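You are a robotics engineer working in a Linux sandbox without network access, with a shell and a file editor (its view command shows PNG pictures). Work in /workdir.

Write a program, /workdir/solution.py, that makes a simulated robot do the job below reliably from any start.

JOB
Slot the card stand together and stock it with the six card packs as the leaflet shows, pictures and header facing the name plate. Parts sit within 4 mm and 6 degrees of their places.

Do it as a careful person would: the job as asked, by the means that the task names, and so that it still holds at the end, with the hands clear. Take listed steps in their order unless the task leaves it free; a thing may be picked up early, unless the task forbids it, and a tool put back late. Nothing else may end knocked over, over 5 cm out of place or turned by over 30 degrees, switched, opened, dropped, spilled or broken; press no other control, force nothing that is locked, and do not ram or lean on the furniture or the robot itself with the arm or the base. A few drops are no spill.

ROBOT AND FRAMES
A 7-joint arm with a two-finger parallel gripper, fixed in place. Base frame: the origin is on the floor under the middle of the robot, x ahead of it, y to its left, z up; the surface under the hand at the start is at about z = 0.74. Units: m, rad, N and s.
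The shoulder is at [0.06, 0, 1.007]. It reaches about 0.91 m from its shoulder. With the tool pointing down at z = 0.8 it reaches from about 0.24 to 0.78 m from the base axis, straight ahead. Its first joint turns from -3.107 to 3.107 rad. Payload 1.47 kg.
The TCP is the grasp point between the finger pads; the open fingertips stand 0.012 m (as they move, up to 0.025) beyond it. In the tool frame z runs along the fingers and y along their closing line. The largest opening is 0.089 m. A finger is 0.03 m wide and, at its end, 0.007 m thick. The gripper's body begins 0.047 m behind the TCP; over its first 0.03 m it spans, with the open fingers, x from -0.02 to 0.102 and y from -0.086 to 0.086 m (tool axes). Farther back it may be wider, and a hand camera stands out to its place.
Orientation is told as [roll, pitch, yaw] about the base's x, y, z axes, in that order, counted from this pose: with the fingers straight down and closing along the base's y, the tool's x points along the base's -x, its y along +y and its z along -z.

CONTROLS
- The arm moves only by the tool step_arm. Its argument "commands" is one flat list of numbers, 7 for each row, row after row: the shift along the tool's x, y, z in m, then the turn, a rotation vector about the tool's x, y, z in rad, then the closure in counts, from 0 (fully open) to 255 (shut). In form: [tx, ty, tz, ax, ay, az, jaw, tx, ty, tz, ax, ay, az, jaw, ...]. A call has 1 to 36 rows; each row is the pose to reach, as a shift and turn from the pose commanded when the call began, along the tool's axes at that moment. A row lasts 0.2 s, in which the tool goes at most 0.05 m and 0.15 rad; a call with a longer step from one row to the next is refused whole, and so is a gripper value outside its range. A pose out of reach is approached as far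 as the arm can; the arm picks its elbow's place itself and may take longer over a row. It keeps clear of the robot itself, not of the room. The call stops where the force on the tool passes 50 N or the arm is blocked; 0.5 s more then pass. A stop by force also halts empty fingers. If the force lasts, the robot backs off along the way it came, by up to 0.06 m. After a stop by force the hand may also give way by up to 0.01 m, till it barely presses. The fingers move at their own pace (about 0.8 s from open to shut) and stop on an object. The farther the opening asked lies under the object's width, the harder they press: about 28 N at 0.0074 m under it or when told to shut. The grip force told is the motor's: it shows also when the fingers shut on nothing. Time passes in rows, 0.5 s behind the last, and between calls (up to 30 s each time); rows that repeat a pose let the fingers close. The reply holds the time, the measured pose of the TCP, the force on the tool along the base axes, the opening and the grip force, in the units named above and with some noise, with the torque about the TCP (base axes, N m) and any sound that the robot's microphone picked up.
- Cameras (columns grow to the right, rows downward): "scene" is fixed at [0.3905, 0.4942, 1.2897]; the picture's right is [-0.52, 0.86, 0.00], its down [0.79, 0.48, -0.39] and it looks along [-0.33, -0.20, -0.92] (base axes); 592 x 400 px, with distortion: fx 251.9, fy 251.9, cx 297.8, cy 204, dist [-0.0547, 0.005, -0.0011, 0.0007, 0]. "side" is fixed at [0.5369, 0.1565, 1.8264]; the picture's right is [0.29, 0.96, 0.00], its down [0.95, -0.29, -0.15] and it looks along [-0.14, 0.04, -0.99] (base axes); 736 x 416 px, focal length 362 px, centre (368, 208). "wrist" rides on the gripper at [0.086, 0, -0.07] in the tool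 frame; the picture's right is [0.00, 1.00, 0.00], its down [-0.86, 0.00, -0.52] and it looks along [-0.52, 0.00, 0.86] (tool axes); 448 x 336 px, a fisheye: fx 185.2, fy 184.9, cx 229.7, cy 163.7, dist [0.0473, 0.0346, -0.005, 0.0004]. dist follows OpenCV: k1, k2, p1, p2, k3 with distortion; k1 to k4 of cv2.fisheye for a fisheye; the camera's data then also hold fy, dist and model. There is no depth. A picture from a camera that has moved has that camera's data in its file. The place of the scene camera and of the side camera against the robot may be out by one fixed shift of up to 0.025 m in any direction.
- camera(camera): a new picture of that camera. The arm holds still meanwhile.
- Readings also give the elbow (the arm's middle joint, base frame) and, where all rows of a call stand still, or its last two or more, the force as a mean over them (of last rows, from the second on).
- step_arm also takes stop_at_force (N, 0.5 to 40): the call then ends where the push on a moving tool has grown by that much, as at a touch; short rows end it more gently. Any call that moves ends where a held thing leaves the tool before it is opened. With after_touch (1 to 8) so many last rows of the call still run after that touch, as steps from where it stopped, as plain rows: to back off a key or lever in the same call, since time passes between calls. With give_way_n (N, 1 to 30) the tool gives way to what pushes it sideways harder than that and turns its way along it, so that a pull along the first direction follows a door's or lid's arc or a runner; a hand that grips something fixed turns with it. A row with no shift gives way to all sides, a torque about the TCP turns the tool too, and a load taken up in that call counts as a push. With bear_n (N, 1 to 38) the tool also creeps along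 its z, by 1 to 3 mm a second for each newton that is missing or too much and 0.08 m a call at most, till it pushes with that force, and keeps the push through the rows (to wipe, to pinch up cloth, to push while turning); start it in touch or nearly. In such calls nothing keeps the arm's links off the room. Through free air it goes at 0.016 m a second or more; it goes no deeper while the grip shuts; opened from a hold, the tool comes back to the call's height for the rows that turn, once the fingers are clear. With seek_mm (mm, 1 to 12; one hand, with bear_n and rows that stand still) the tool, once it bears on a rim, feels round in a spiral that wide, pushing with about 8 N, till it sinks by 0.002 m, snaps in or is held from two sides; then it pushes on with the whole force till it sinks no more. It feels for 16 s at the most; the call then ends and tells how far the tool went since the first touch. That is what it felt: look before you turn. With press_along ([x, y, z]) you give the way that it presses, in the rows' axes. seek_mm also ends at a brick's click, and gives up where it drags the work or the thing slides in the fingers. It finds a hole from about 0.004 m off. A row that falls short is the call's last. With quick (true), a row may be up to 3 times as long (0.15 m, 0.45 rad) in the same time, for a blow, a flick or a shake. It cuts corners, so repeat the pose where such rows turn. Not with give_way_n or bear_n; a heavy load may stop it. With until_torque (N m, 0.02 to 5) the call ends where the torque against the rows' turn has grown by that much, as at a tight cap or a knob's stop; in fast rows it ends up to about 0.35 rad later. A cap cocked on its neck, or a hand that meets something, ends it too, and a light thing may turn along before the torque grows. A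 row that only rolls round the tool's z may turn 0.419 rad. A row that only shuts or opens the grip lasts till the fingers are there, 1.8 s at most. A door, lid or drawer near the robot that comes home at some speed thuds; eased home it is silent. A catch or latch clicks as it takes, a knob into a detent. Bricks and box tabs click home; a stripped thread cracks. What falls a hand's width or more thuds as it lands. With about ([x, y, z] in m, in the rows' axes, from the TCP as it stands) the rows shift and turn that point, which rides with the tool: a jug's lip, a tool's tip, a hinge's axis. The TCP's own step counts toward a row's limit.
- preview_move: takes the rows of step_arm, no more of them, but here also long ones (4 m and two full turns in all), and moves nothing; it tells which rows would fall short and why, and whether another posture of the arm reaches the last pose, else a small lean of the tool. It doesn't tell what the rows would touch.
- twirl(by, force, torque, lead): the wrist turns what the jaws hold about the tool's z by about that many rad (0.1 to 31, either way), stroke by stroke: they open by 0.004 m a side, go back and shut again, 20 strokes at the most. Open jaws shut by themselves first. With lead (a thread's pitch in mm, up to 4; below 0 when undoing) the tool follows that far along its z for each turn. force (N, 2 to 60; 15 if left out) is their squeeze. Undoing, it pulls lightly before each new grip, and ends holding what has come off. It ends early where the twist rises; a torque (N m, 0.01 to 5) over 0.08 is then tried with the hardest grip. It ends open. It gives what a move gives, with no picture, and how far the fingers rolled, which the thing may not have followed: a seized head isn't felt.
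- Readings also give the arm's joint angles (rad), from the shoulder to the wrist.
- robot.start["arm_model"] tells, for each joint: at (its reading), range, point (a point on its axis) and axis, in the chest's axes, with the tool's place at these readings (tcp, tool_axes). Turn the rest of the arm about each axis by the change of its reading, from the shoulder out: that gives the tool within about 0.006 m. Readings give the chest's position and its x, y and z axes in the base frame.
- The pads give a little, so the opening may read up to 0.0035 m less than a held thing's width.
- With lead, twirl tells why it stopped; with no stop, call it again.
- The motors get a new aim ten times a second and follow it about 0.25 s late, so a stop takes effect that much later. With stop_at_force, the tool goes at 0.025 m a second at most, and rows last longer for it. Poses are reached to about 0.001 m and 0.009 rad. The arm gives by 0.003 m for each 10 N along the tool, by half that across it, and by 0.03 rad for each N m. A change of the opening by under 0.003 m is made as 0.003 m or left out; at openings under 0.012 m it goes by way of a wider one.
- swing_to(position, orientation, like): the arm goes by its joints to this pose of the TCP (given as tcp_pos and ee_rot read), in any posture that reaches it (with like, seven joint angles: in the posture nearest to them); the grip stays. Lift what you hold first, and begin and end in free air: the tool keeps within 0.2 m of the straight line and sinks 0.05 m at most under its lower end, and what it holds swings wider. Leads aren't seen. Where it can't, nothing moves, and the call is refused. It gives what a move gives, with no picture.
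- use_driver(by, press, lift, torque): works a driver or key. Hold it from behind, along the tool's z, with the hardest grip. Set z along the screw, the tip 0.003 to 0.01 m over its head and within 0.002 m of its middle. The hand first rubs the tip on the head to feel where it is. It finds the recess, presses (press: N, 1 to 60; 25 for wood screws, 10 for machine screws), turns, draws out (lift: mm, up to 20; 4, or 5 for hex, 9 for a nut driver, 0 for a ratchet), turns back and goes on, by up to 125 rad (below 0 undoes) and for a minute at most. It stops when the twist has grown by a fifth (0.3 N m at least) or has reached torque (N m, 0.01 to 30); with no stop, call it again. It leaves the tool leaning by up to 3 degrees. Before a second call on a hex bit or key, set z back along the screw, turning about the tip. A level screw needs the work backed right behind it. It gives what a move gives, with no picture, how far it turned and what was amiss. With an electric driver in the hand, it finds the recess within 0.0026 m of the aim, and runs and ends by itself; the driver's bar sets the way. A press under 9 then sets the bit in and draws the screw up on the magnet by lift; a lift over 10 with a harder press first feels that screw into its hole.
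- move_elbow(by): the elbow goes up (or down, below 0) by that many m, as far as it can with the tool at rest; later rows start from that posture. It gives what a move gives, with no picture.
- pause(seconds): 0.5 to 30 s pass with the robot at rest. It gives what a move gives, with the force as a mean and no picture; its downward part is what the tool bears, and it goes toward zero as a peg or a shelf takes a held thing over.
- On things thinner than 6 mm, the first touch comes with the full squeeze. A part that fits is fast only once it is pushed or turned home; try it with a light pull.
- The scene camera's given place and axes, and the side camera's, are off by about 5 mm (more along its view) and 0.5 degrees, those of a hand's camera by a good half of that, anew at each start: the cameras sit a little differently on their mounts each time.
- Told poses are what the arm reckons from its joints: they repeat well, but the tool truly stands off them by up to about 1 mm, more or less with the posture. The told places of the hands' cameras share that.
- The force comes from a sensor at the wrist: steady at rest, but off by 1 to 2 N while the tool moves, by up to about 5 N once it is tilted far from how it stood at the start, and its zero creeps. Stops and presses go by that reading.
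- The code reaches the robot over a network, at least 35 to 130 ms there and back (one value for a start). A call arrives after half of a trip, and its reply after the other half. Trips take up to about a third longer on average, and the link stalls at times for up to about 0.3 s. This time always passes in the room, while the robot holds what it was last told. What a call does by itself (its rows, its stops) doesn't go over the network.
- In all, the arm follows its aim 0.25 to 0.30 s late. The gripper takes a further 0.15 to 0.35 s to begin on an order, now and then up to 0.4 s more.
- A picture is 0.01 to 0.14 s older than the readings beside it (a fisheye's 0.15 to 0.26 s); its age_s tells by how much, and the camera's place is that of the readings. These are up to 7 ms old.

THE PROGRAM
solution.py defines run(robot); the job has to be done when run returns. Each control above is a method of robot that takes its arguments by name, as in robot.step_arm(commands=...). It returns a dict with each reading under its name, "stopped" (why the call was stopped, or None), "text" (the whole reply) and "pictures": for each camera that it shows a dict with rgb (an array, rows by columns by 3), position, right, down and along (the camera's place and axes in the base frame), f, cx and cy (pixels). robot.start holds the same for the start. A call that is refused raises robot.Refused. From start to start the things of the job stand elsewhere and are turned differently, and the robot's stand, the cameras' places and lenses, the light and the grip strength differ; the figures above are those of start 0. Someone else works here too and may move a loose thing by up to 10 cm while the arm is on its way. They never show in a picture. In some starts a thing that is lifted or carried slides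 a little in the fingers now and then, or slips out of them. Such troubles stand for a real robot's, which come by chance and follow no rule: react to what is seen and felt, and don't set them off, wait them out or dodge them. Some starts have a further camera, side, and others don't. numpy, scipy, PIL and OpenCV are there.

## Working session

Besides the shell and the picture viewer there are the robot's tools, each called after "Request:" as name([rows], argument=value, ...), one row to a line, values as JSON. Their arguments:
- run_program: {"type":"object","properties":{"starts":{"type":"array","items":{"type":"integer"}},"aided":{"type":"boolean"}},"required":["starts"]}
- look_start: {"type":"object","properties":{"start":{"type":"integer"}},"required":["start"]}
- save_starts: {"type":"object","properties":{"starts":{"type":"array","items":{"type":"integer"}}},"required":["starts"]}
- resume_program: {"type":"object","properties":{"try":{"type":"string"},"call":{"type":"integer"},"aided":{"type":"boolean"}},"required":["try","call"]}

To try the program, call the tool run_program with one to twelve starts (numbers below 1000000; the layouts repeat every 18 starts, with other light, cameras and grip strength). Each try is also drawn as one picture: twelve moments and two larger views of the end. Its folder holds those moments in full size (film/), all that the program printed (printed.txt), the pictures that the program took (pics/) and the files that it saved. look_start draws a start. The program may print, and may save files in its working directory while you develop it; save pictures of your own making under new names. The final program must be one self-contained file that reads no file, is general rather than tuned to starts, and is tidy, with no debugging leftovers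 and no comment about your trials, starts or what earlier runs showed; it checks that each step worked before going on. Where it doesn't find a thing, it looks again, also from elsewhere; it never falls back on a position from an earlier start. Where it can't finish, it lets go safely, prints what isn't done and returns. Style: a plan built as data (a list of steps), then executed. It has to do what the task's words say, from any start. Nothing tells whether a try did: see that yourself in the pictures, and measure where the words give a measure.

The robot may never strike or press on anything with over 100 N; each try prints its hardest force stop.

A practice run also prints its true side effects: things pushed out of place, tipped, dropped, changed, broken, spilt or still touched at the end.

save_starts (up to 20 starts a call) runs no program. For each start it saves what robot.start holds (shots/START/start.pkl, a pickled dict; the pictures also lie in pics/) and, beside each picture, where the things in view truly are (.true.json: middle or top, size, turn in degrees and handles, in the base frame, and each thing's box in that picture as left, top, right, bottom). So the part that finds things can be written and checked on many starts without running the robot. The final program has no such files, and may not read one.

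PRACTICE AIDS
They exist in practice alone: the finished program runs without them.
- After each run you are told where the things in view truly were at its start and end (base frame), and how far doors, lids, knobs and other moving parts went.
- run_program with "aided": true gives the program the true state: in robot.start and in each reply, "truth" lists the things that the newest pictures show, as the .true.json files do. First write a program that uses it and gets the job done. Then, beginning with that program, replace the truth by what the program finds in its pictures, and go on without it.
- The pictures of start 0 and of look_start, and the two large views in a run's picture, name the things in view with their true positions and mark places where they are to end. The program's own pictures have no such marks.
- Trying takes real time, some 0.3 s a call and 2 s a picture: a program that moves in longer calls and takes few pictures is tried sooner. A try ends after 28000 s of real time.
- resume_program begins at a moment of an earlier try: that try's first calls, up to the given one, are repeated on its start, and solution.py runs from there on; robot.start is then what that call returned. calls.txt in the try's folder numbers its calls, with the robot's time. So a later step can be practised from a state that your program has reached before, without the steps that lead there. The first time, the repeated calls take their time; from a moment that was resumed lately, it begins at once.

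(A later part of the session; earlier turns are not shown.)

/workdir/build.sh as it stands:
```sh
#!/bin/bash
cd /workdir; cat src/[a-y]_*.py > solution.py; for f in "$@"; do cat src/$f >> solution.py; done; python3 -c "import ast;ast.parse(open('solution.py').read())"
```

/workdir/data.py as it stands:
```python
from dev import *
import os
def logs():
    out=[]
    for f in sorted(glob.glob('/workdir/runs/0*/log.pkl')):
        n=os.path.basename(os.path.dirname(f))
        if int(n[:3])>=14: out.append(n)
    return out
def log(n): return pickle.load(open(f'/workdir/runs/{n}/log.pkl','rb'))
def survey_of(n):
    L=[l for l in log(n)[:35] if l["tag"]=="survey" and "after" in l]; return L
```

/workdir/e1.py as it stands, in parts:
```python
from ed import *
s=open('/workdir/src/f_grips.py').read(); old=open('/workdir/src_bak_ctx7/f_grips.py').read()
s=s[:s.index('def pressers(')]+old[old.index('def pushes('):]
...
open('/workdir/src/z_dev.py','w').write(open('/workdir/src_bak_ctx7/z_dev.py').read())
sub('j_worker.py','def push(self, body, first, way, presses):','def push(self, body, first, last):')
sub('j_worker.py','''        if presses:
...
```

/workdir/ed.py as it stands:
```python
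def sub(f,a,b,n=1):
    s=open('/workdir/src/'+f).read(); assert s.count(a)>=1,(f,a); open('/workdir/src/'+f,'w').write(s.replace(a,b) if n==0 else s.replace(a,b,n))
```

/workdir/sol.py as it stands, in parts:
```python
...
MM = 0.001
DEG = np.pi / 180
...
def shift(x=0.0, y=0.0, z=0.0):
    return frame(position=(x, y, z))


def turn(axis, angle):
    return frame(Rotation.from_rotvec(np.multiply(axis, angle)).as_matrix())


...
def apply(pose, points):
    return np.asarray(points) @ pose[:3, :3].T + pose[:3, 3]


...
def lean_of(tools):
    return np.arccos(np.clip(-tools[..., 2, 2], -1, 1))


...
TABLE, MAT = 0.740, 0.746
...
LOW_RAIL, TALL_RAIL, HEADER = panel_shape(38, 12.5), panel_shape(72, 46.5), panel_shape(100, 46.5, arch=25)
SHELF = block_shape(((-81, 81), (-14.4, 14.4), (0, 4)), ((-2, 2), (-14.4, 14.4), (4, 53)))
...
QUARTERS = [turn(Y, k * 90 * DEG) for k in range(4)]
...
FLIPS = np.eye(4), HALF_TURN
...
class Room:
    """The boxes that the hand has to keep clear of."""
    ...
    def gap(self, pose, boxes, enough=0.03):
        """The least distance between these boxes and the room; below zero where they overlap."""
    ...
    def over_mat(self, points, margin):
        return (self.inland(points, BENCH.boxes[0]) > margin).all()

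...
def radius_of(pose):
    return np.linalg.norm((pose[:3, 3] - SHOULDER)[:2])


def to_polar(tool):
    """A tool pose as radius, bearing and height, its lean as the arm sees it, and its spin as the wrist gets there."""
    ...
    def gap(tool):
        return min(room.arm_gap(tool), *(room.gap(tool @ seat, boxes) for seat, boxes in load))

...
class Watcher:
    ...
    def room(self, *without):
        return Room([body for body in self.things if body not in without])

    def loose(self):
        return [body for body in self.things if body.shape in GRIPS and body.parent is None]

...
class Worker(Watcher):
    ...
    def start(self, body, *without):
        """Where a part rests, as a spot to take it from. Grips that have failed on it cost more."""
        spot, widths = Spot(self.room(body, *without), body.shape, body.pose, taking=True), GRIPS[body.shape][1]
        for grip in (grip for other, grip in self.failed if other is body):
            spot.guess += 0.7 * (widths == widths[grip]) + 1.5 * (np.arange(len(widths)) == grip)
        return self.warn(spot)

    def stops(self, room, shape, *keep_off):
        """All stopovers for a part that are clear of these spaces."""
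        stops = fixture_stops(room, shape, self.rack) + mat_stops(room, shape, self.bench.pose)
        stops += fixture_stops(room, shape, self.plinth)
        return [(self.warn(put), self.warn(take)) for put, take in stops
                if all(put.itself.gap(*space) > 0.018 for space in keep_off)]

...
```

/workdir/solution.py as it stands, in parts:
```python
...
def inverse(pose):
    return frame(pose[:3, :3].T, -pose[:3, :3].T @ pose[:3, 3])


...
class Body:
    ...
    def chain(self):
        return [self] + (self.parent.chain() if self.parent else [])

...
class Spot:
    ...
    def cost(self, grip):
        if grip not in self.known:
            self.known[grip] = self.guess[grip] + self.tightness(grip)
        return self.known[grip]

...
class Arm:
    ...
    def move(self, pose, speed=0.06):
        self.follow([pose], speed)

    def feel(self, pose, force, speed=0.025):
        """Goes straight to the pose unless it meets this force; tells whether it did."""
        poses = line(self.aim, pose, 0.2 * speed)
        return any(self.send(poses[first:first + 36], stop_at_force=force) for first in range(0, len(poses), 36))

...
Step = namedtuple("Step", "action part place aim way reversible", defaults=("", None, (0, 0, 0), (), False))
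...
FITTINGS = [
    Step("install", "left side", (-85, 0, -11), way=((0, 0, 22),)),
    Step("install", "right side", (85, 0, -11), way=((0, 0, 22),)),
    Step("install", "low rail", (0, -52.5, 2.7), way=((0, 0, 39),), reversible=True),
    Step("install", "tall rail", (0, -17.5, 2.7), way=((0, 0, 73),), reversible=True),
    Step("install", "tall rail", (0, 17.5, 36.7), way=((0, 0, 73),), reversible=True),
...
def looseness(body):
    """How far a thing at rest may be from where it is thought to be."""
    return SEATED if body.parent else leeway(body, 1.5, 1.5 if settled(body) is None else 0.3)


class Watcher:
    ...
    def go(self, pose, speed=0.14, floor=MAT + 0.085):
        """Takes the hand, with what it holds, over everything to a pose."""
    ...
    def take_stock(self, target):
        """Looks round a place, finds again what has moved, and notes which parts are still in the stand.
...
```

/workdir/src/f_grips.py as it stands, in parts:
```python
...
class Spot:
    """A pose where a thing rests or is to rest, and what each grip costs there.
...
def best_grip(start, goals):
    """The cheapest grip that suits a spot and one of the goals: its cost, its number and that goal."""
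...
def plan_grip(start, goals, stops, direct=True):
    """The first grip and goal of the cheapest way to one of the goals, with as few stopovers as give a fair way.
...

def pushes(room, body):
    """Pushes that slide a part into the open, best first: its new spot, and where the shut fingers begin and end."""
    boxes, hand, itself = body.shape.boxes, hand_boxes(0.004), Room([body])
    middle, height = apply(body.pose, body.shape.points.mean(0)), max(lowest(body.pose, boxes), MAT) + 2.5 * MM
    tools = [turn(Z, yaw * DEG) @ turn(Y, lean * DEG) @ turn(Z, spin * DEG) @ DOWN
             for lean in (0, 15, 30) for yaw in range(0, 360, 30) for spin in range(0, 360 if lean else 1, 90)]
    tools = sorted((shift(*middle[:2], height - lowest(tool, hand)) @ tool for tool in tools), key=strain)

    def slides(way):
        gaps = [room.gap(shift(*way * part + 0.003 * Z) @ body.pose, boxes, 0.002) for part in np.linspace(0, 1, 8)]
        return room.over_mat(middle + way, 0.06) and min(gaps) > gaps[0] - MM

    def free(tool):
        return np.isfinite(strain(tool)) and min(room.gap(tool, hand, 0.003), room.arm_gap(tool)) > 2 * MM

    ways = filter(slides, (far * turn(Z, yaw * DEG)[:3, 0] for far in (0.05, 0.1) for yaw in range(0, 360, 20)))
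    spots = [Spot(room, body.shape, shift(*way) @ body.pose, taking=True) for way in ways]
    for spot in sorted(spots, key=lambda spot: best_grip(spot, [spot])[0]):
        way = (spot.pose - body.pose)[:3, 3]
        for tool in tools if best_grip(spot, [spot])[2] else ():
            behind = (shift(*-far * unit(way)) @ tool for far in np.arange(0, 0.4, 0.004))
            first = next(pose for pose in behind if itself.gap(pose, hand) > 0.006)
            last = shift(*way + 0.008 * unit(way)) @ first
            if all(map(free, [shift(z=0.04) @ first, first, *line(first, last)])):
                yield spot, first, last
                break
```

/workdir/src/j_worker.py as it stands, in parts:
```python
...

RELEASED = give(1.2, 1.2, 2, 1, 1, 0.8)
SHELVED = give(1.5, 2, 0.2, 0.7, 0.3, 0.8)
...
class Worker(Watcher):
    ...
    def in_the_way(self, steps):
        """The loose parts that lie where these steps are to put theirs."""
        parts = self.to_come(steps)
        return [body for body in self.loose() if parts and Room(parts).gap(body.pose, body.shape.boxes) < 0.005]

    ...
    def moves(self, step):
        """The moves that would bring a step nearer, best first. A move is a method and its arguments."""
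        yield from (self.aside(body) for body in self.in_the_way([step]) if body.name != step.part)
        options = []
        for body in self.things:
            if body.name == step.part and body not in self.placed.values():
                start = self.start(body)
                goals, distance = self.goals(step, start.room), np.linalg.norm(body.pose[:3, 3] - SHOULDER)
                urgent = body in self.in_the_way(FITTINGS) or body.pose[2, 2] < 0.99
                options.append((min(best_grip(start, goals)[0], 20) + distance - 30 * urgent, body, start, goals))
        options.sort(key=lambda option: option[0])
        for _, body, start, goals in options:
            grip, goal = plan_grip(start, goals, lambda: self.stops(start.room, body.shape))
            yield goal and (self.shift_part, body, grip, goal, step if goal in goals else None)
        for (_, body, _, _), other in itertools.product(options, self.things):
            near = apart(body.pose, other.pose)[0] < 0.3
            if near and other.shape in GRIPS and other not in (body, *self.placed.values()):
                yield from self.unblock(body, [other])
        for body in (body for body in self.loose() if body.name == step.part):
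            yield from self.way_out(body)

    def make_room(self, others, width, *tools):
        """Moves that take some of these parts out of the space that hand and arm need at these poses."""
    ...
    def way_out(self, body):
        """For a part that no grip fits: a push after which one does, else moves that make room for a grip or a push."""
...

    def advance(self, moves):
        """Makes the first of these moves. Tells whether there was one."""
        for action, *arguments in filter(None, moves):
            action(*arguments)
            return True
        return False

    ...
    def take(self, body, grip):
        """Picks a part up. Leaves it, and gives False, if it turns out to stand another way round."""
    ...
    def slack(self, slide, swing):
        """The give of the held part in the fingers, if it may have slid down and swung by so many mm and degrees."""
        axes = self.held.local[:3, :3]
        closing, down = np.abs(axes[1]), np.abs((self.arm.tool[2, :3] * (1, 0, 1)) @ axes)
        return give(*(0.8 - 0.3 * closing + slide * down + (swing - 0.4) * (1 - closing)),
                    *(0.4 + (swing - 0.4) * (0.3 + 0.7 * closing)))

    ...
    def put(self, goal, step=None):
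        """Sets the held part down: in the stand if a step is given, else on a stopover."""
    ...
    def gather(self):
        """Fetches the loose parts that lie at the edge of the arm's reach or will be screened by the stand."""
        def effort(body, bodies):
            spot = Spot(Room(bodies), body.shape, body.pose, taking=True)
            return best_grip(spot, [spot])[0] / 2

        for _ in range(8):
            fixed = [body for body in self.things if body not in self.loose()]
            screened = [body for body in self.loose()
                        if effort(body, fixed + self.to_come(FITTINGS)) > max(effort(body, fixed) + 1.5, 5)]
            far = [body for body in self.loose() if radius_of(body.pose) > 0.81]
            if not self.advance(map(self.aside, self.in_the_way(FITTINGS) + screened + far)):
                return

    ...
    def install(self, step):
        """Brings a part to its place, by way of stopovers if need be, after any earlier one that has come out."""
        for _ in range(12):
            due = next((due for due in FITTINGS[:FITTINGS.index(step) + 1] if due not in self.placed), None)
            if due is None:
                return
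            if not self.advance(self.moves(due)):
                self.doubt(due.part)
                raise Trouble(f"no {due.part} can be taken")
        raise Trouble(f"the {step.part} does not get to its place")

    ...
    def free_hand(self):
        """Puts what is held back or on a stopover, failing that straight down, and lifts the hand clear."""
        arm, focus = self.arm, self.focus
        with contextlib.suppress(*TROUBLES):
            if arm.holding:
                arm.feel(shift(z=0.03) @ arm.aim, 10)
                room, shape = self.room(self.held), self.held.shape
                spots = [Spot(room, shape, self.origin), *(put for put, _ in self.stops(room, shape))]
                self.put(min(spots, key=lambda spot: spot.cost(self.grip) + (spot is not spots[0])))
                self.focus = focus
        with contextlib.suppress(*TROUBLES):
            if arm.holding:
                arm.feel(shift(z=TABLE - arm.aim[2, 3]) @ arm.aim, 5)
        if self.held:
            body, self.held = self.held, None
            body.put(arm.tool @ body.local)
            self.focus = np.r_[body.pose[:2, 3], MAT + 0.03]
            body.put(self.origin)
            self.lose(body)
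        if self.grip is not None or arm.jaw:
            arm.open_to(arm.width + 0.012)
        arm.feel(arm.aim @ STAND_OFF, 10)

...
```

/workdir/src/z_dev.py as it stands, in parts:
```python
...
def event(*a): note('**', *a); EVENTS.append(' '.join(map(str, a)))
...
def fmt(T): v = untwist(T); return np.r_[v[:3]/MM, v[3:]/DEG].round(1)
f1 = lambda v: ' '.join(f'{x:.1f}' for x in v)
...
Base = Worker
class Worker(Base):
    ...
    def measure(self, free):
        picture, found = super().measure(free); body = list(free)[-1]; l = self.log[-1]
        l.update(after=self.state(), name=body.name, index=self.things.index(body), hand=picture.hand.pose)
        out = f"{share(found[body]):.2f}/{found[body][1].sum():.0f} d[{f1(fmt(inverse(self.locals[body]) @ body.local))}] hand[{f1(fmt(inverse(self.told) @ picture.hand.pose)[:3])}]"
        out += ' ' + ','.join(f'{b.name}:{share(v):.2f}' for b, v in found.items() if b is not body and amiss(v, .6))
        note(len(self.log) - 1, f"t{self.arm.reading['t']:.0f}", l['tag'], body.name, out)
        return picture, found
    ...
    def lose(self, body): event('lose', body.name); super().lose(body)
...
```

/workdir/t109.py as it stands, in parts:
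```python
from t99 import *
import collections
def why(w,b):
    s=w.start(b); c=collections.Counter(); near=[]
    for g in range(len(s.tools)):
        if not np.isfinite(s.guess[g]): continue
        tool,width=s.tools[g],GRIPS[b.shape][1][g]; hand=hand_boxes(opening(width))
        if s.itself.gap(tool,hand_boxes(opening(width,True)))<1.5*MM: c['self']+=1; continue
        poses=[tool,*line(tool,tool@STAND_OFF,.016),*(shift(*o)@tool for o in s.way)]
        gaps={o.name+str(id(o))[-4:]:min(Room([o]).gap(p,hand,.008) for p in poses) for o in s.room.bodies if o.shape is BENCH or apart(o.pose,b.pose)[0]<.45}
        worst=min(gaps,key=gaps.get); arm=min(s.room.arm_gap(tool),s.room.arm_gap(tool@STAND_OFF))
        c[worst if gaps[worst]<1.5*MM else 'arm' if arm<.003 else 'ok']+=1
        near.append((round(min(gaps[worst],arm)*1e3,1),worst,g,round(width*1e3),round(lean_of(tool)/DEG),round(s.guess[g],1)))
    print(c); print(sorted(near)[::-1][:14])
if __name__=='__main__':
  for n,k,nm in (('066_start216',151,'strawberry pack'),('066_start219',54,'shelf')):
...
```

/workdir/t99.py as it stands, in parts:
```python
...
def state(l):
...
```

```bash
cd /workdir && cat src/i_eyes.py; cat src/z_dev.py | cut -c1-200; cat mkresume.py
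```

```text
# ---------------------------------------------------------------- keeping track of the bench

SWAY = give(1.2, 1.2, 0.8, 0.1, 0.1, 0.1)
MOUNTING = give(2, 2, 3, 0.3, 0.3, 0.3)
SEATED = give(0.7, 0.7, 0.4, 0.7, 0.7, 0.5)
STANDING = give(0.4, 0.4, 0, 0, 0, 0.2)
TOLERANCE = 3.2 * MM, 5 * DEG

# Where the camera goes to survey the bench, and what it looks at, in the bench's frame.
VIEWS = (((0.15, -0.22, 0.36), (0.17, -0.18, 0)), ((0.38, -0.25, 0.34), (0.33, -0.15, 0)),
         ((0.43, -0.02, 0.34), (0.33, -0.07, 0)), ((0.15, 0.04, 0.34), (0.22, -0.03, 0)),
         ((-0.12, 0.0, 0.36), (-0.12, -0.06, 0)), ((-0.31, -0.19, 0.36), (-0.24, -0.14, 0)))


def looseness(body):
    """How far a thing at rest may be from where it is thought to be."""
    return SEATED if body.parent else leeway(body, 1.5, 1.5 if settled(body) is None else 0.3)


class Watcher:
    """Moves the hand and its camera about, and keeps a picture of the bench in mind."""

    def __init__(self, robot):
        self.arm = Arm(robot)
        self.mount = Body("camera", None, CAMERA)
        self.things, self.missing, self.doubted, self.placed = [], [], [], {}
        self.bench = self.rack = self.plinth = self.white = self.held = None
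        self.rounds = itertools.cycle(((-100, 0, 100), (-70, 30, 130), (-130, -30, 70)))

    def room(self, *without):
        return Room([body for body in self.things if body not in without])

    def loose(self):
        return [body for body in self.things if body.shape in GRIPS and body.parent is None]

    def movable(self):
        """The things that may move by themselves: not the bench, nor the parts that later ones have built in."""
        built_in = [body for body in list(self.placed.values())[:-1] if body.shape is not PACK]
        return [body for body in self.things[2:] if body not in built_in]

    def go(self, pose, speed=0.14, floor=MAT + 0.085):
        """Takes the hand, with what it holds, over everything to a pose."""
        arm = self.arm
        load = [(np.eye(4), hand_boxes(round(arm.width, 3)))]
        arm.correct(arm.told)
        if self.held:
            load.append((self.held.local, self.held.shape.boxes))
        else:
            arm.unwind()
        up, across, down = route(self.room(self.held), load, arm.aim, pose, arm.spin, floor)
        if lean_of(pose) > 30 * DEG and down:
            arm.follow([arm.aim, *up, *across], speed)
            arm.raise_elbow()
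            up = across = []
        arm.follow([*up, *across, *down, pose], speed)
        arm.raise_elbow()
        if lean_of(pose) > 45 * DEG and arm.winding > WOUND_UP and not self.held:
            raise Trouble("the forearm hangs too low")

    def spread(self, width):
        """Sets the opening, after lifting the hand as far as that needs."""
        room, arm = self.room(), self.arm
        lifts = [shift(z=height) @ arm.aim for height in np.arange(0, 0.1, 0.01)]
        clear = next((pose for pose in lifts if room.gap(pose, hand_boxes(width)) > 0.003), lifts[0])
        if clear is not lifts[0]:
            arm.move(clear)
        arm.open_to(width)
        if arm.reading["grip_force"] > 8:
            raise Trouble("something is caught between the fingers")

    def look(self):
        picture = self.arm.look(self.mount)
        if self.held:
            self.held.parent = picture.hand
        return picture

    def measure(self, free):
        """Takes a picture, places the hand by all that it shows, and fits what is free."""
        picture = self.look()
        found = fit([picture], self.things[2:], self.things, {picture.hand: SWAY, **free})
        self.arm.correct(picture.hand.pose)
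        return picture, found

    def refit(self, picture, body, found, start, slack):
        """Fits a body anew from a start and with another give. Keeps that only if it suits the picture far better."""
        first, body.local = body.local, start
        second = fit([picture], [body], self.things, {body: slack})[body]
        if share(second) >= max(share(found) + 0.15, 0.7):
            return second
        body.local = first
        return found

    def views(self, sights):
        """Pictures from these places, or from as little higher as leaves the hand room."""
        pictures, room = [], self.room()
        for eye, target, spins in sights:
            for pose in (vantage(eye + lift * Z, target, spins) for lift in np.arange(0, 0.16, 0.02)):
                if min(room.gap(pose, hand_boxes(0.004)), room.arm_gap(pose)) > 0.027:
                    self.go(pose, floor=MAT + 0.17)
                    pictures.append(self.look())
                    break
        return pictures

    def circle(self, target, spins=(-100, 0, 100)):
        """Pictures of a place from several sides."""
        bearing = np.arctan2(target[1], target[0] - SHOULDER[0])
        return self.views((target + 0.27 * Z + 0.11 * turn(Z, bearing + spin * DEG)[:3, 0], target, (spin,))
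                          for spin in sorted(spins, reverse=bool(self.arm.spin > 0)))

    def tour(self, spins=range(-150, 151, 30)):
        """Pictures of the whole bench."""
        return self.views((*apply(self.bench.pose, view), spins) for view in VIEWS)

    def find_bench(self):
        """Looks down from high up till it has seen the whole mat. Gives the last picture."""
        blue, bearing = blue_ground(self.look()), to_polar(self.arm.aim)[1]
        for swing in (0, 0, 25, -25, 60, -60, 100, -100):
            if blue.sum() > 300:
                bearing = np.arctan2(*(GROUND[blue].mean(0) - SHOULDER)[1::-1])
            eye = apply(flat(SHOULDER[0], 0, 1.2, np.clip(bearing + swing * DEG, -2.6, 2.6)), 0.44 * X)
            pose = vantage(eye, eye - Z, (0,), 0)
            self.arm.follow(sum(arch_over(self.arm.aim, pose, 1.09, self.arm.spin), []), 0.16)
            picture = self.look()
            blue |= blue_ground(picture)
            pose = mat_frame(GROUND[blue]) if blue.sum() > 2000 else None
            if pose is not None:
                self.bench = Body("bench", BENCH, pose)
                self.things = [self.bench, Body("leaflet", LEAFLET, pose @ LEAFLET_PLACE)]
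                return picture
        raise Trouble("the mat is nowhere to be seen")

    def calibrate(self, pictures):
        """Fits mat, leaflet and the camera's mount together, from several guesses of how deep the camera sits."""
        bench, leaflet = self.things
        guess, fits = bench.pose, []
        for depth in (-11, -6, -1, 4, 9):
            bench.local, leaflet.local, self.mount.local = guess, guess @ LEAFLET_PLACE, CAMERA @ shift(z=depth * MM)
            for size in (6, 3):
                free = {bench: give(size, size, yaw=size / 6), leaflet: give(size, size, size / 3, 1, 0, size / 6),
                        self.mount: MOUNTING}
                found = fit(pictures, self.things, self.things, free)
            fits.append((sum(found.values())[0].sum(), depth, bench.local, leaflet.local, self.mount.local))
        bench.local, leaflet.local, self.mount.local = max(fits)[2:]

    def adjust(self, pictures, mount=False):
        """Fits all things, and the hand in each picture, to these pictures."""
        free = {self.mount: MOUNTING} if mount else {}
        free.update({picture.hand: 0.6 * SWAY for picture in pictures})
        free.update({body: looseness(body) for body in self.movable()})
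        return fit(pictures, self.things[2:], self.things, free)

    def lose(self, body):
        """Notes that a thing, with what rides on it, is not where it was."""
        self.missing.append([body] + [other for other in self.things if body in other.chain()[1:]])
        self.things = [other for other in self.things if other not in self.missing[-1]]

    def hints(self, body):
        """Where a lost thing is likely to be: where it was, and the slots and places that take it."""
        poses = [body.pose] if body.pose[2, 3] else []
        if poses and body.shape in GRIPS:
            poses += [self.rack.pose @ slot for name, slot in RACK_SLOTS if name == body.name]
            poses += [self.place(step) for step in FITTINGS if step.part == body.name]
        return poses

    def place(self, step):
        return self.plinth.pose @ shift(*np.multiply(step.place, MM))

    def in_place(self, step, body, distance, angle):
        middle = shift(*body.shape.boxes[:, 0].mean(0))
        errors = [apart(self.place(step) @ flip @ middle, body.pose @ middle) for flip in FLIPS[:1 + step.reversible]]
        return np.less(errors, (distance, angle)).all(1).any()

    def read(self, pictures, body):
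        """Sets a pack's pose right by its print. Tells whether it had been wrong."""
        change = true_turn(pictures, body, self.things) if body.shape is PACK else None
        if change is not None:
            body.local = body.local @ change
        return change is not None

    def locate(self, pictures, least):
        """Searches these pictures for what is missing, for as long as that finds more that fits well enough."""
        found = []
        while self.missing:
            sights, count = [Sight(picture, self.white, self.things) for picture in pictures], len(found)
            for family in list(self.missing):
                body, before = family[0], family[0].pose
                enough = 1 if body in self.doubted else GOOD_FIT
                if find(sights, family, self.things, self.hints(body), enough) >= least:
                    self.missing.remove(family)
                    self.things += family
                    found.append((body, before))
                    for sight, member in itertools.product(sights, family):
                        sight.cover(member.name, member.pose, member.shape.boxes)
                else:
                    body.put(before)
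            if len(found) == count:
                break
        for body, before in found:
            pose = settled(body)
            body.put(body.pose if pose is None else pose)
            if body.shape is PACK:
                body.put(max(body.pose @ QUARTERS, key=lambda pose: pose[:3, 2] @ before[:3, 2]))
                self.read(pictures, body)

    def search(self, pictures, *targets):
        """Locates what is missing. While something is not found, looks round the targets, then over the whole bench.

        A fair fit will do only after the last look.
        """
        self.locate(pictures, GOOD_FIT)
        looks = [functools.partial(self.circle, target, (-150, -50, 50, 150)) for target in targets]
        looks += [functools.partial(self.tour, spins) for spins in ((-30, 0, 30), (-120, 120))]
        for look in looks:
            if self.missing:
                pictures = pictures + look()
                self.locate(pictures, FAIR_FIT if look is looks[-1] else GOOD_FIT)
        return pictures

    def survey(self):
        """Finds the bench, then the rack with its panels and the plinth, then the shelves and the packs."""
        self.arm.open_to(0.004)
        pictures = [self.find_bench(), *self.tour()]
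        self.white = white_of(pictures)
        self.calibrate(pictures)
        self.rack, self.plinth = Body("rack", RACK, np.eye(4)), Body("plinth", PLINTH, np.eye(4))
        panels = [Body(name, SHAPES[name], slot, self.rack) for name, slot in RACK_SLOTS]
        self.missing = [[self.rack, *panels], [self.plinth]]
        pictures = self.search(pictures)
        if self.missing:
            raise Trouble(f"the {self.missing[0][0].name} is nowhere to be seen")
        pictures += self.circle(self.plinth.pose[:3, 3])
        self.adjust(pictures, mount=True)
        self.missing = [[Body(step.part, SHAPES[step.part], np.eye(4))]
                        for step in FITTINGS[::-1] if SHAPES[step.part] in (SHELF, PACK)]
        self.adjust(self.search(pictures), mount=True)

    def take_stock(self, target):
        """Looks round a place, finds again what has moved, and notes which parts are still in the stand.

        The boards in the stand lie in shade: one counts as gone only if it is looked at, and then found elsewhere.
        """
        self.spread(0.004)
        pictures = self.circle(target, next(self.rounds))
        shaded = [body for body in self.placed.values() if body.shape is not PACK]
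        for body, found in self.adjust(pictures).items():
            judged = body not in shaded or np.linalg.norm(body.pose[:3, 3] - target) < 0.02
            plain = body in self.loose() or body in shaded and body.shape is not SHELF
            if judged and body in self.movable() and amiss(found, 0.6 if plain else 0.45):
                self.lose(body)
        pictures = self.search(pictures, target)
        for family in [family for family in self.missing if family[0] in shaded]:
            self.missing.remove(family)
            self.things += family
        self.adjust(pictures)
        for step, body in list(self.placed.items()):
            if body not in self.things or not self.in_place(step, body, 0.008, 10 * DEG):
                body.put(self.placed.pop(step).pose)
        for step, body in itertools.product(FITTINGS, self.loose()):
            if body.name == step.part and step not in self.placed and self.in_place(step, body, *TOLERANCE):
                self.placed[step] = body
        for body in self.placed.values():
            body.put(body.pose, self.plinth)
        return pictures


import pickle, traceback, builtins, sys, time
DETAIL = []; EVENTS = []
def note(*a): DETAIL.append(' '.join(map(str, a)))
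def event(*a): note('**', *a); EVENTS.append(' '.join(map(str, a)))
np.set_printoptions(suppress=True, precision=2, linewidth=200)
def fmt(T): v = untwist(T); return np.r_[v[:3]/MM, v[3:]/DEG].round(1)
f1 = lambda v: ' '.join(f'{x:.1f}' for x in v)
NAMES = {v: k for k, v in list(globals().items()) if isinstance(v, Shape)}
_find = find
def find(sights, family, things, hints=(), *a):
    t = time.process_time(); r = _find(sights, family, things, hints, *a); b = family[0]; v = sum(fit([s.picture for s in sights], family, things + family, {}).values())
    note('  find', b.name, r > .66, len(sights), f'{share(v):.2f}/{v[1].sum():.0f} {time.process_time() - t:.0f}s', fmt(b.pose), f'sound {r:.2f}'); return r
Base = Worker
class Worker(Base):
    def __init__(self, robot):
        super().__init__(robot); self.log = []; globals()['W'] = self
        cam = robot.camera
        def camera(**k):
            r = cam(**k); self.raw = r; self.calls += 1; return r
        robot.camera = camera; self.calls = 0
        st = robot.step_arm; seen = set()
        def step_arm(**k):
            r = st(**k); self.calls += 1; lines = [x for x in r['text'].split('\n') if not any(x.startswith(y) for y in ('t:', 'tcp_pos', 'ee_rot', 'ft_force', 'mean force', 'wrist_t', 'width', 'grip_
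            key = ''.join(c for c in ' '.join(lines) if not c.isdigit())
            if key not in seen or 'heard' in key: seen.add(key); note('  >>', r['t'], lines, r['stopped'])
            return r
        robot.step_arm = step_arm
        feel = self.arm.feel
        def feel2(pose, *a):
            r = feel(pose, *a); note('  feel', r, f1(fmt(inverse(pose) @ self.arm.tool)), '|', f1(self.arm.reading['ft_force'])); return r
        self.arm.feel = feel2
    def state(self):
        return [dict(name=b.name, shape=NAMES[b.shape], pose=b.pose, held=b is self.held, placed=b in self.placed.values(), parent=b.parent and b.parent.name) for b in self.things]
    def look(self):
        p = super().look(); self.pic = p; self.told = p.hand.pose; self.locals = {b: b.local for b in self.things}
        f = sys._getframe(1); names = []
        while f: names.append(f.f_code.co_name); f = f.f_back
        tag = next(n for n in names if n in ('survey', 'take_stock', 'measure_load', 'take', 'centre', 'put', 'push'))
        self.log.append(dict(tag=tag, pic=self.raw['pictures']['wrist'], width=p.width, q=self.arm.reading['joint angles'], t=self.arm.reading['t'], truth=self.raw.get('truth'), before=self.state(), m
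        return p
    def measure(self, free):
        picture, found = super().measure(free); body = list(free)[-1]; l = self.log[-1]
        l.update(after=self.state(), name=body.name, index=self.things.index(body), hand=picture.hand.pose)
        out = f"{share(found[body]):.2f}/{found[body][1].sum():.0f} d[{f1(fmt(inverse(self.locals[body]) @ body.local))}] hand[{f1(fmt(inverse(self.told) @ picture.hand.pose)[:3])}]"
        out += ' ' + ','.join(f'{b.name}:{share(v):.2f}' for b, v in found.items() if b is not body and amiss(v, .6))
        note(len(self.log) - 1, f"t{self.arm.reading['t']:.0f}", l['tag'], body.name, out)
        return picture, found
    def measure_load(self):
        super().measure_load(); d = fmt(inverse(self.locals[self.held]) @ self.held.local); e = inverse(self.pic.hand.pose) @ self.pic.entry['after'][self.pic.entry['index']]['pose']
        if apart(e, self.held.local)[0] > 1e-6: event('swung', self.held.name, f1(d))
    def adjust(self, pictures, mount=False):
        found = super().adjust(pictures, mount)
        for p in pictures: p.entry.update(hand=p.hand.pose, mount=self.mount.local, after=self.state())
        note('adjust', len(pictures), f'#{len(self.log)}', f1(fmt(inverse(CAMERA) @ self.mount.local)), ' '.join(f'{b.name[:4]}:{share(v):.2f}' for b, v in found.items())); return found
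    def lose(self, body): event('lose', body.name); super().lose(body)
    def read(self, pictures, body):
        r = super().read(pictures, body)
        if r: (event if self.log[-1]['tag'] != 'survey' else note)('read turned', body.name)
        return r
    def shift_part(self, body, grip, goal, step):
        T = body.pose @ GRIPS[body.shape][0][grip]
        (note if step else event)('move', body.name, 'final' if step else 'aside', f'w{GRIPS[body.shape][1][grip] * 1000:.0f} lean {lean_of(T) / DEG:.0f}>{lean_of(goal.tools[grip]) / DEG:.0f}')
        super().shift_part(body, grip, goal, step)
    def centre(self, step, body, width):
        t = self.arm.reading['t']; super().centre(step, body, width)
        if self.arm.reading['t'] > t + 2: event('centred', body.name)
    def push(self, body, first, last):
        event('push', body.name, f1((last - first)[:2, 3] / MM)); super().push(body, first, last)
    def review(self, pictures, steps):
        n = len(self.redone); super().review(pictures, steps)
        if len(steps) == 1 or len(self.redone) > n: event('review', steps[0] and steps[0].part, 'redo', [s.part for s in self.redone[n:]])
    def free_hand(self):
        e = sys._getframe(1).f_locals.get('last')
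        if e: event(f"t{self.arm.reading['t']:.0f} #{len(self.log)} TROUBLE", e, self.held and self.held.name, f'z{self.arm.tool[2, 3]:.3f}'); note('   at', [f.name for f in traceback.extract_tb(e.__t
        super().free_hand()
_run = run
def run(robot):
    try: _run(robot)
    except Exception: print(traceback.format_exc()[-900:])
    finally:
        err = [np.abs(fmt(inverse(W.place(s)) @ b.pose)[:3]).max() for s, b in W.placed.items()]
        for s, b in W.placed.items(): note('final', s.part, fmt(inverse(W.place(s)) @ b.pose))
        print('; '.join(EVENTS)[:1500], '| worst', max(err or [0]))
        pickle.dump(W.log, open('log.pkl', 'wb')); open('detail.txt', 'w').write('\n'.join(DETAIL))
# usage: mkresume.py RUN LOGINDEX  -> src/z_resume.py
from data import *
n,i=sys.argv[1],int(sys.argv[2]); L=log(n); l=L[i]; st=l.get('after') or l['before']
white=next(x['white'] for x in L if x['white'] is not None)
data=dict(state=[{**s,'pose':s['pose'].tolist()} for s in st],mount=l['mount'].tolist(),white=white.tolist())
open('src/z_resume.py','w').write(f'''
STATE = {data!r}
Resumed = Worker
class Worker(Resumed):
    def survey(self):
        self.things = [Body(s['name'], globals()[s['shape']], np.array(s['pose'])) for s in STATE['state']]
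        self.bench = self.things[0]; self.rack, self.plinth = (next(b for b in self.things if b.name == k) for k in ('rack', 'plinth'))
        self.mount.local, self.white = np.array(STATE['mount']), np.array(STATE['white'])
        for s, b in zip(STATE['state'], self.things):
            if s['parent'] == 'rack': b.put(b.pose, self.rack)
        for st in FITTINGS:
            for s, b in zip(STATE['state'], self.things):
                if s['placed'] and b.name == st.part and self.in_place(st, b, .01, .2): self.placed[st] = b; b.put(b.pose, self.plinth)
        self.arm.open_to(self.arm.width)
    def gather(self): pass
''')
t=l['t']; print([x for x in open(f'runs/{n}/calls.txt') if 'camera' in x and abs(float(x.split()[1])-t)<.5])
```

```bash
cd /workdir && cp -r src src_bak_ctx15 && cat ed.py && python3 - <<'E'
from ed import sub
sub('f_grips.py','''def pushes(room, body):
    """Pushes that slide a part into the open, best first: its new spot, and where the shut fingers begin and end."""
''','''def slides(room, body, way):
    """Whether a part is free to slide this way over the mat."""
    poses = [shift(*way * part + 0.003 * Z) @ body.pose for part in np.linspace(0, 1, 8)]
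    gaps = [room.gap(pose, body.shape.boxes, 0.002) for pose in poses]
    return room.over_mat(apply(poses[-1], body.shape.points.mean(0)), 0.06) and min(gaps) > gaps[0] - MM


def pushes(room, body):
    """Pushes that slide a part into the open, best first: its new spot, and where the shut fingers begin and end."""
''')
sub('f_grips.py','''    def slides(way):
        gaps = [room.gap(shift(*way * part + 0.003 * Z) @ body.pose, boxes, 0.002) for part in np.linspace(0, 1, 8)]
        return room.over_mat(middle + way, 0.06) and min(gaps) > gaps[0] - MM

''','')
sub('f_grips.py','''    ways = filter(slides, (far * turn(Z, yaw * DEG)[:3, 0] for far in (0.05, 0.1) for yaw in range(0, 360, 20)))
    spots = [Spot(room, body.shape, shift(*way) @ body.pose, taking=True) for way in ways]
''','''    ways = [far * turn(Z, yaw * DEG)[:3, 0] for far in (0.05, 0.1) for yaw in range(0, 360, 20)]
    spots = [Spot(room, body.shape, shift(*way) @ body.pose, taking=True) for way in ways if slides(room, body, way)]
''')
open('src/f_grips.py','a').write('''

def rakes(room, body, shape):
    """Spots where a long part slopes down to the mat behind a far one. Their ways end with the pull that draws it in."""
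    middle, itself = apply(body.pose, body.shape.points.mean(0)), Room([body])
    for yaw in to_polar(shift(*middle))[1] + np.array([0, -20, 20]) * DEG:
        outward, across = turn(Z, yaw)[:3, :2].T
        pull = next((-far * outward for far in (0.11, 0.08, 0.05) if slides(room, body, -far * outward)), None)
        for end, edge, side in itertools.product(FLIPS, QUARTERS[::2], (-0.018, -0.011, 0.011, 0.018)):
            pose = turn(Z, yaw) @ turn(Y, 35 * DEG) @ end @ edge
            tip = min(apply(pose, shape.points), key=lambda point: point[2])
            pose = shift(*np.r_[middle[:2], MAT] + side * across - tip) @ pose
            behind = (shift(*far * outward) @ pose for far in np.arange(0, 0.4, 0.003))
            pose = next(pose for pose in behind if itself.gap(pose, shape.boxes) > 0.005)
            if pull is not None and all(room.gap(shift(*part * pull + 0.01 * Z) @ pose, shape.boxes) > 0.005
                                        for part in (0, 0.5, 1)):
                spot = Spot(Room([body, *room.bodies]), shape, pose, (0.03 * Z, pull / 2, pull))
                spot.guess += 100 * (np.linalg.norm(apply(pose, shape.points) - middle, axis=1).min() + abs(side))
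                yield spot
''')
E
cat > t131.py <<'E'
from t109 import *
import time
L=log('074_start259'); w=state(L[15])
b=max((b for b in w.loose() if b.name=='shelf'),key=lambda b:radius_of(b.pose))
for tool in [x for x in w.things if x.shape in (LOW_RAIL,TALL_RAIL,SHELF) and x is not b]:
    t=time.time(); spots=list(rakes(w.room(tool,b),b,tool.shape)); start=w.start(tool)
    print(tool.name,len(spots),sorted(round(best_grip(s,[s])[0],1) for s in spots)[:8], 'direct',best_grip(start,spots)[0])
    g,goal=plan_grip(start,spots,lambda:w.stops(start.room,tool.shape))
    print('  ',g,goal and (goal in spots,fmt(goal.pose), round(lean_of(goal.tools[g])/DEG)),round(time.time()-t,1))
E
python3 t131.py | tail -12
```

```text
def sub(f,a,b,n=1):
    s=open('/workdir/src/'+f).read(); assert s.count(a)>=1,(f,a); open('/workdir/src/'+f,'w').write(s.replace(a,b) if n==0 else s.replace(a,b,n))
{'l': 982, 'r': 982, 'low': 998, 'tall': 1046, 'head': 838, 'shelf': 1766, 'pack': 2704}
low rail 48 [np.float64(10.9), np.float64(10.9), np.float64(10.9), np.float64(10.9), np.float64(11.2), np.float64(11.2), np.float64(11.2), np.float64(11.2)] direct inf
   176 (False, array([304.03, 376.28, 850.  , -36.75, -84.45, -36.75]), 30) 3.3
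tall rail 48 [np.float64(10.9), np.float64(10.9), np.float64(10.9), np.float64(10.9), np.float64(11.2), np.float64(11.2), np.float64(11.2), np.float64(11.2)] direct inf
   27 (False, array([348.55, 394.51, 850.  , -36.75, -84.45, -36.75]), 60) 2.8
tall rail 48 [np.float64(10.9), np.float64(10.9), np.float64(10.9), np.float64(10.9), np.float64(11.2), np.float64(11.2), np.float64(11.2), np.float64(11.2)] direct inf
   1 (False, array([381.48, 425.19, 850.  , -99.5 ,  43.3 ,  99.5 ]), 60) 2.7
shelf 44 [np.float64(12.2), np.float64(12.2), np.float64(14.3), np.float64(14.3), np.float64(14.7), np.float64(14.7), np.float64(16.1), np.float64(16.1)] direct inf
   58 (False, array([454.74, 268.14, 778.4 ,  53.43,  89.62,  89.62]), 35) 12.5
shelf 44 [np.float64(12.2), np.float64(12.2), np.float64(14.3), np.float64(14.3), np.float64(14.7), np.float64(14.7), np.float64(16.1), np.float64(16.1)] direct inf
   274 (False, array([507.97, 232.82, 764.  ,  -0.  ,  -0.  ,  58.39]), 15) 25.9
```

```bash
cd /workdir && python3 - <<'E'
from ed import sub
sub('j_worker.py','''        for body in (body for body in self.loose() if body.name == step.part):
            yield from self.way_out(body)
''','''        for body in (body for body in self.loose() if body.name == step.part):
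            yield from self.way_out(body)
            yield from self.reach_for(body)
''')
sub('j_worker.py','''    def advance(self, moves):
''','''    def reach_for(self, body):
        """For a part beyond the arm's reach: moves towards raking it in with a rail or a shelf."""
        alone = Spot(Room([self.bench]), body.shape, body.pose, taking=True)
        if radius_of(body.pose) < FAR or best_grip(alone, [alone])[2]:
            return
        for shape, rake in itertools.product((LOW_RAIL, TALL_RAIL, SHELF), self.things):
            if rake.shape is shape and rake not in (body, *self.placed.values()):
                start, spots = self.start(rake), list(rakes(self.room(rake, body), body, shape))
                grip, goal = plan_grip(start, spots, lambda: self.stops(start.room, shape)) if spots else (None, None)
                if goal in spots:
                    yield self.rake_in, rake, grip, goal, body
                yield goal and (self.shift_part, rake, grip, goal, None)

    def advance(self, moves):
''')
sub('j_worker.py','''    def review(self, pictures, steps):
''','''    def rake_in(self, rake, grip, spot, body):
        """Draws a far part nearer with a long one, puts that back, and looks where the first has got to."""
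        if self.take(rake, grip):
            arm, above, pull = self.arm, shift(*spot.way[0]), shift(*spot.way[-1])
            self.go(above @ spot.pose @ inverse(rake.local), 0.1)
            self.measure({body: looseness(body), rake: self.slack(2, 2)})
            arm.move(above @ spot.pose @ inverse(rake.local), 0.03)
            arm.feel(spot.pose @ inverse(rake.local), 3)
            arm.feel(pull @ arm.aim, 6)
            arm.move(above @ shift(*-0.1 * spot.way[-1]) @ arm.aim, 0.04)
            body.put(pull @ body.pose)
            self.put_back()
            self.lose(body)
            self.take_stock(body.pose[:3, 3])

    def put_back(self):
        """Sets the held part down where it came from, or else on a stopover."""
        room, shape = self.room(self.held), self.held.shape
        spots = [Spot(room, shape, self.origin), *(put for put, _ in self.stops(room, shape))]
        self.put(min(spots, key=lambda spot: spot.cost(self.grip) + (spot is not spots[0])))

    def review(self, pictures, steps):
''')
sub('j_worker.py','''                room, shape = self.room(self.held), self.held.shape
                spots = [Spot(room, shape, self.origin), *(put for put, _ in self.stops(room, shape))]
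                self.put(min(spots, key=lambda spot: spot.cost(self.grip) + (spot is not spots[0])))
                self.focus = focus
''','''                self.put_back()
                self.focus = focus
''')
sub('j_worker.py','''        for _ in range(8):
            fixed =''','''        for _ in range(12):
            fixed =''')
sub('j_worker.py','''radius_of(body.pose) > 0.81]
            if not self.advance(map(self.aside, self.in_the_way(FITTINGS) + screened + far)):
''','''radius_of(body.pose) > FAR]
            asides = map(self.aside, self.in_the_way(FITTINGS) + screened + far)
            if not self.advance(itertools.chain(asides, *map(self.reach_for, far))):
''')
sub('j_worker.py','''RELEASED =''','''FAR = 0.81
RELEASED =''')
sub('z_dev.py',"'centre', 'put', 'push'))","'centre', 'put', 'push', 'rake_in'))")
sub('z_dev.py','''    def review(self, pictures, steps):
''','''    def rake_in(self, rake, grip, spot, body):
        event('rake', body.name, 'with', rake.name, f1(spot.way[-1][:2] / MM), f'lean {lean_of(spot.tools[grip]) / DEG:.0f}'); super().rake_in(rake, grip, spot, body)
    def review(self, pictures, steps):
''')
E
awk 'length>120' src/[a-y]_*.py; python3 mkresume.py 074_start259 14; cat > src/z_x.py <<'E'

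Worker.gather = Base.gather
PLAN = [Step("survey"), Step("gather")]
E
./build.sh z_dev.py z_resume.py z_x.py
```

```text
    """Spots where a long part slopes down to the mat behind a far one. Their ways end with the pull that draws it in."""
['35 102.1 s camera\n']
```

```bash
cd /workdir && python3 - <<'E'
from ed import sub
sub('f_grips.py','Spots where a long part slopes down to the mat behind a far one. Their ways end with the pull that draws it in.','Spots where a long part slopes down to the mat behind a far one. Their ways end with the pull on it.')
E
./build.sh z_dev.py z_resume.py z_x.py
```

```text
(no output)
```

Request:
resume_program(try="074_start259", call=35, aided=true)

```text
start 259: the program ran to its end; ended at 334 s after 93 calls; force stops 0; side effects: none; picture: runs/076_start259/film.png
truly, at the start (base frame, m): stand plinth middle [0.486, 0.253, 0.755], turned -41.0 degrees; stepped side middle [0.39, 0.484, 0.824], turned -137.0 degrees; stepped side middle [0.435, 0.527, 0.824], turned -137.0 degrees; low rail middle [0.291, 0.39, 0.771], turned -47.0 degrees; tall rail middle [0.323, 0.421, 0.788], turned -47.0 degrees; tall rail middle [0.356, 0.452, 0.788], turned -47.0 degrees; header panel middle [0.472, 0.562, 0.814], turned -47.0 degrees; divided shelf middle [0.78, 0.165, 0.772], turned -47.0 degrees; strawberry card pack middle [0.863, 0.063, 0.784], turned 7.0 degrees; strawberry card pack middle [0.634, 0.015, 0.784], turned -52.0 degrees; divided shelf middle [0.91, 0.187, 0.772], turned -93.0 degrees; sunflower card pack middle [0.696, 0.067, 0.784], turned 43.0 degrees; sunflower card pack middle [0.676, 0.145, 0.784], turned -143.0 degrees; divided shelf middle [0.604, 0.38, 0.772], turned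 91.0 degrees; rose card pack middle [0.685, -0.096, 0.784], turned 124.0 degrees; rose card pack middle [0.741, -0.053, 0.784], turned 55.0 degrees
truly, at the end (base frame, m): stand plinth middle [0.486, 0.253, 0.755], turned -41.0 degrees; stepped side middle [0.39, 0.484, 0.824], turned -137.0 degrees; stepped side middle [0.435, 0.527, 0.824], turned -137.0 degrees; low rail middle [0.295, 0.385, 0.85], turned -131.0 degrees; tall rail middle [0.323, 0.421, 0.788], turned -47.0 degrees; tall rail middle [0.356, 0.452, 0.788], turned -47.0 degrees; header panel middle [0.472, 0.562, 0.814], turned -47.0 degrees; divided shelf middle [0.78, 0.165, 0.772], turned -47.0 degrees; strawberry card pack middle [0.863, 0.063, 0.784], turned 7.0 degrees; strawberry card pack middle [0.634, 0.015, 0.784], turned -52.0 degrees; divided shelf middle [0.707, 0.268, 0.772], turned 13.0 degrees; sunflower card pack middle [0.696, 0.067, 0.784], turned 43.0 degrees; sunflower card pack middle [0.676, 0.145, 0.784], turned -143.0 degrees; divided shelf middle [0.604, 0.38, 0.772], turned 91.0 degrees; rose card pack middle [0.685, -0.096, 0.784], turned 124.0 degrees; rose card pack middle [0.741, -0.053, 0.784], turned 55.0 degrees
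Not in place: left side, right side, low rail, tall rail, tall rail, header, shelf, shelf, shelf, rose pack, rose pack, sunflower pack, sunflower pack, strawberry pack, strawberry pack
move low rail aside w5 lean 60>30; rake shelf with low rail -109.5 10.0 lean 40; lose shelf; move shelf aside w4 lean 45>45 | worst 0
```

```bash
cd /workdir && cut -c1-200 runs/076_start259/detail.txt | head -50; grep -n "def shown" -A12 data.py dev.py *.py | head -30
```

```text
  >> 103.1 [] None
** move low rail aside w5 lean 60>30
0 t135 take low rail 0.98/107 d[-0.0 -0.5 0.0 0.5 -0.1 -0.1] hand[0.6 -1.7 2.0] plinth:0.21
  feel False 0.1 0.1 -0.4 0.2 -0.1 -0.0 | 1.2 2.8 -1.3
1 t140 take low rail 0.95/105 d[-0.2 0.2 -0.1 -0.1 -0.1 -0.2] hand[0.5 -1.4 2.5] plinth:0.14
  feel False -0.7 -0.6 -0.4 0.3 -0.1 -0.0 | 1.5 2.7 -1.8
2 t153 measure_load low rail 0.96/103 d[0.3 0.0 -0.1 -0.0 -0.0 0.1] hand[-2.3 -0.5 0.8] 
  >> 156.7 ["stopped in row 8: the force on the tool changed by as much as was asked; the commanded pose now lies on the row's line, as far along as the tool got"] stopped in row 8: the force on the t
  feel True -3.5 0.3 -5.6 0.0 0.1 0.3 | 0.2 -0.6 0.8
3 t160 put low rail 0.95/106 d[0.3 -0.0 0.0 -0.3 0.4 0.2] hand[-2.0 -0.2 1.2] 
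** rake shelf with low rail -109.5 10.0 lean 40
4 t188 take low rail 0.85/92 d[0.1 0.1 0.1 -0.0 0.1 -0.3] hand[-1.5 -0.3 0.6] 
  feel False -0.1 -0.1 0.4 -0.1 -0.0 -0.1 | -0.2 -0.2 -0.2
5 t193 take low rail 0.89/94 d[-0.1 0.0 0.1 -0.0 -0.0 0.1] hand[-1.3 -0.5 1.0] 
  feel False -0.3 -0.7 0.0 -0.1 -0.0 -0.2 | 0.1 -0.4 0.0
6 t209 rake_in low rail 0.96/90 d[0.2 0.0 1.4 -0.1 -0.3 0.0] hand[1.4 -0.5 1.4] 
  feel False 0.7 0.5 -0.4 -0.1 0.1 0.2 | 0.7 -1.0 1.0
  feel False 0.3 -0.3 -0.3 -0.2 -0.1 0.3 | 1.3 -1.3 0.4
7 t233 measure_load low rail 0.93/90 d[-1.4 -0.1 0.1 0.1 -0.1 0.1] hand[-1.3 -0.3 0.3] 
  feel True -3.9 0.9 -16.9 0.2 -0.0 0.1 | 0.1 -0.2 0.0
  feel False 0.7 0.6 -0.7 -0.3 -0.0 0.2 | 0.4 -0.4 0.7
8 t241 measure_load low rail 0.88/88 d[-0.1 -0.2 0.0 0.1 -0.0 0.1] hand[-1.7 -0.5 0.5] header:0.43
  feel True -4.2 0.4 -16.6 -0.0 -0.0 0.1 | -0.1 -0.2 0.6
  feel False 0.5 0.2 0.1 -0.0 -0.0 0.1 | 0.1 -0.2 0.6
9 t250 measure_load low rail 0.82/88 d[-0.2 0.0 0.1 -0.0 -0.0 0.0] hand[-1.7 -0.5 0.5] 
  feel True -4.3 0.7 -16.2 -0.0 -0.0 0.1 | 0.0 -0.6 0.7
  feel False -0.4 -0.3 0.1 -0.0 -0.0 -0.1 | -0.2 -0.7 1.7
10 t258 measure_load low rail 0.90/88 d[0.3 -0.1 0.1 0.0 0.0 0.0] hand[-1.4 -0.3 0.4] 
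  feel True -1.5 0.5 -5.9 0.2 0.0 -0.2 | 0.2 -0.3 0.7
11 t266 put low rail 0.86/84 d[-0.0 0.4 -0.1 0.2 0.0 0.3] hand[-1.6 -0.3 0.3] 
** lose shelf
adjust 3 #15 0.6 -0.0 -9.4 0.0 0.0 0.3 rack:0.95 low :0.81 tall:0.94 tall:0.76 left:0.81 righ:0.91 head:0.70 plin:0.99 stra:0.97 stra:0.97 sunf:0.98 sunf:0.99 rose:0.97 rose:0.95 shel:0.97 shel:0.98
  find shelf True 3 0.96/89 1s [899.3 217.8 746.3   0.5  -0.3 -50.9] sound 0.81
adjust 3 #15 0.6 -0.0 -9.4 0.0 0.0 0.3 rack:0.94 low :0.81 tall:0.94 tall:0.81 left:0.86 righ:0.89 head:0.78 plin:0.99 stra:0.97 stra:0.97 sunf:0.99 sunf:0.99 rose:0.97 rose:0.95 shel:0.97 shel:0.99 s
** move shelf aside w4 lean 45>45
15 t304 take shelf 0.97/87 d[-0.7 -0.9 0.0 0.0 -0.1 0.2] hand[1.4 0.4 2.2] 
  feel False 0.1 0.1 -0.0 0.3 0.1 -0.2 | 1.3 -0.2 0.3
16 t309 take shelf 0.98/123 d[0.3 0.3 0.3 -0.0 0.1 -0.2] hand[0.0 0.0 0.0] 
  feel False -0.2 -0.2 0.2 0.3 0.0 -0.2 | 1.1 -0.1 0.0
17 t319 measure_load shelf 0.98/123 d[0.0 -0.1 0.7 -0.0 0.1 0.1] hand[1.3 0.8 0.5] 
  feel True 5.4 0.0 -5.6 0.0 0.2 0.0 | 0.5 1.6 0.3
18 t326 put shelf 0.98/87 d[-0.2 -0.1 0.0 -0.0 -0.1 0.2] hand[0.7 0.6 0.6] 
  feel False -0.2 0.3 -0.3 0.0 0.1 0.0 | 1.0 1.7 -0.5
dev.py:50:def shown(run,idx,s=2,nc=2,crop=(20,0,440,290),key='after',marks=True):
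dev.py-51-    L=pickle.load(open(f'/workdir/runs/{run}/log.pkl','rb')); ims=[]
dev.py-52-    for i in idx:
dev.py-53-        l=L[i]; B=[b for b in bodies_of(l,key) if b.shape is not BENCH] if marks else []
dev.py-54-        im=overlay(pic_m(l),B,s=s,crop=crop).copy(); cv2.putText(im,f"{i} {l['tag']}",(5,25),0,.8,(0,255,255),2); ims.append(im)
dev.py-55-    save('s.png',grid(ims,nc))
--
dev.py:50:def shown(run,idx,s=2,nc=2,crop=(20,0,440,290),key='after',marks=True):
dev.py-51-    L=pickle.load(open(f'/workdir/runs/{run}/log.pkl','rb')); ims=[]
dev.py-52-    for i in idx:
dev.py-53-        l=L[i]; B=[b for b in bodies_of(l,key) if b.shape is not BENCH] if marks else []
dev.py-54-        im=overlay(pic_m(l),B,s=s,crop=crop).copy(); cv2.putText(im,f"{i} {l['tag']}",(5,25),0,.8,(0,255,255),2); ims.append(im)
dev.py-55-    save('s.png',grid(ims,nc))
```

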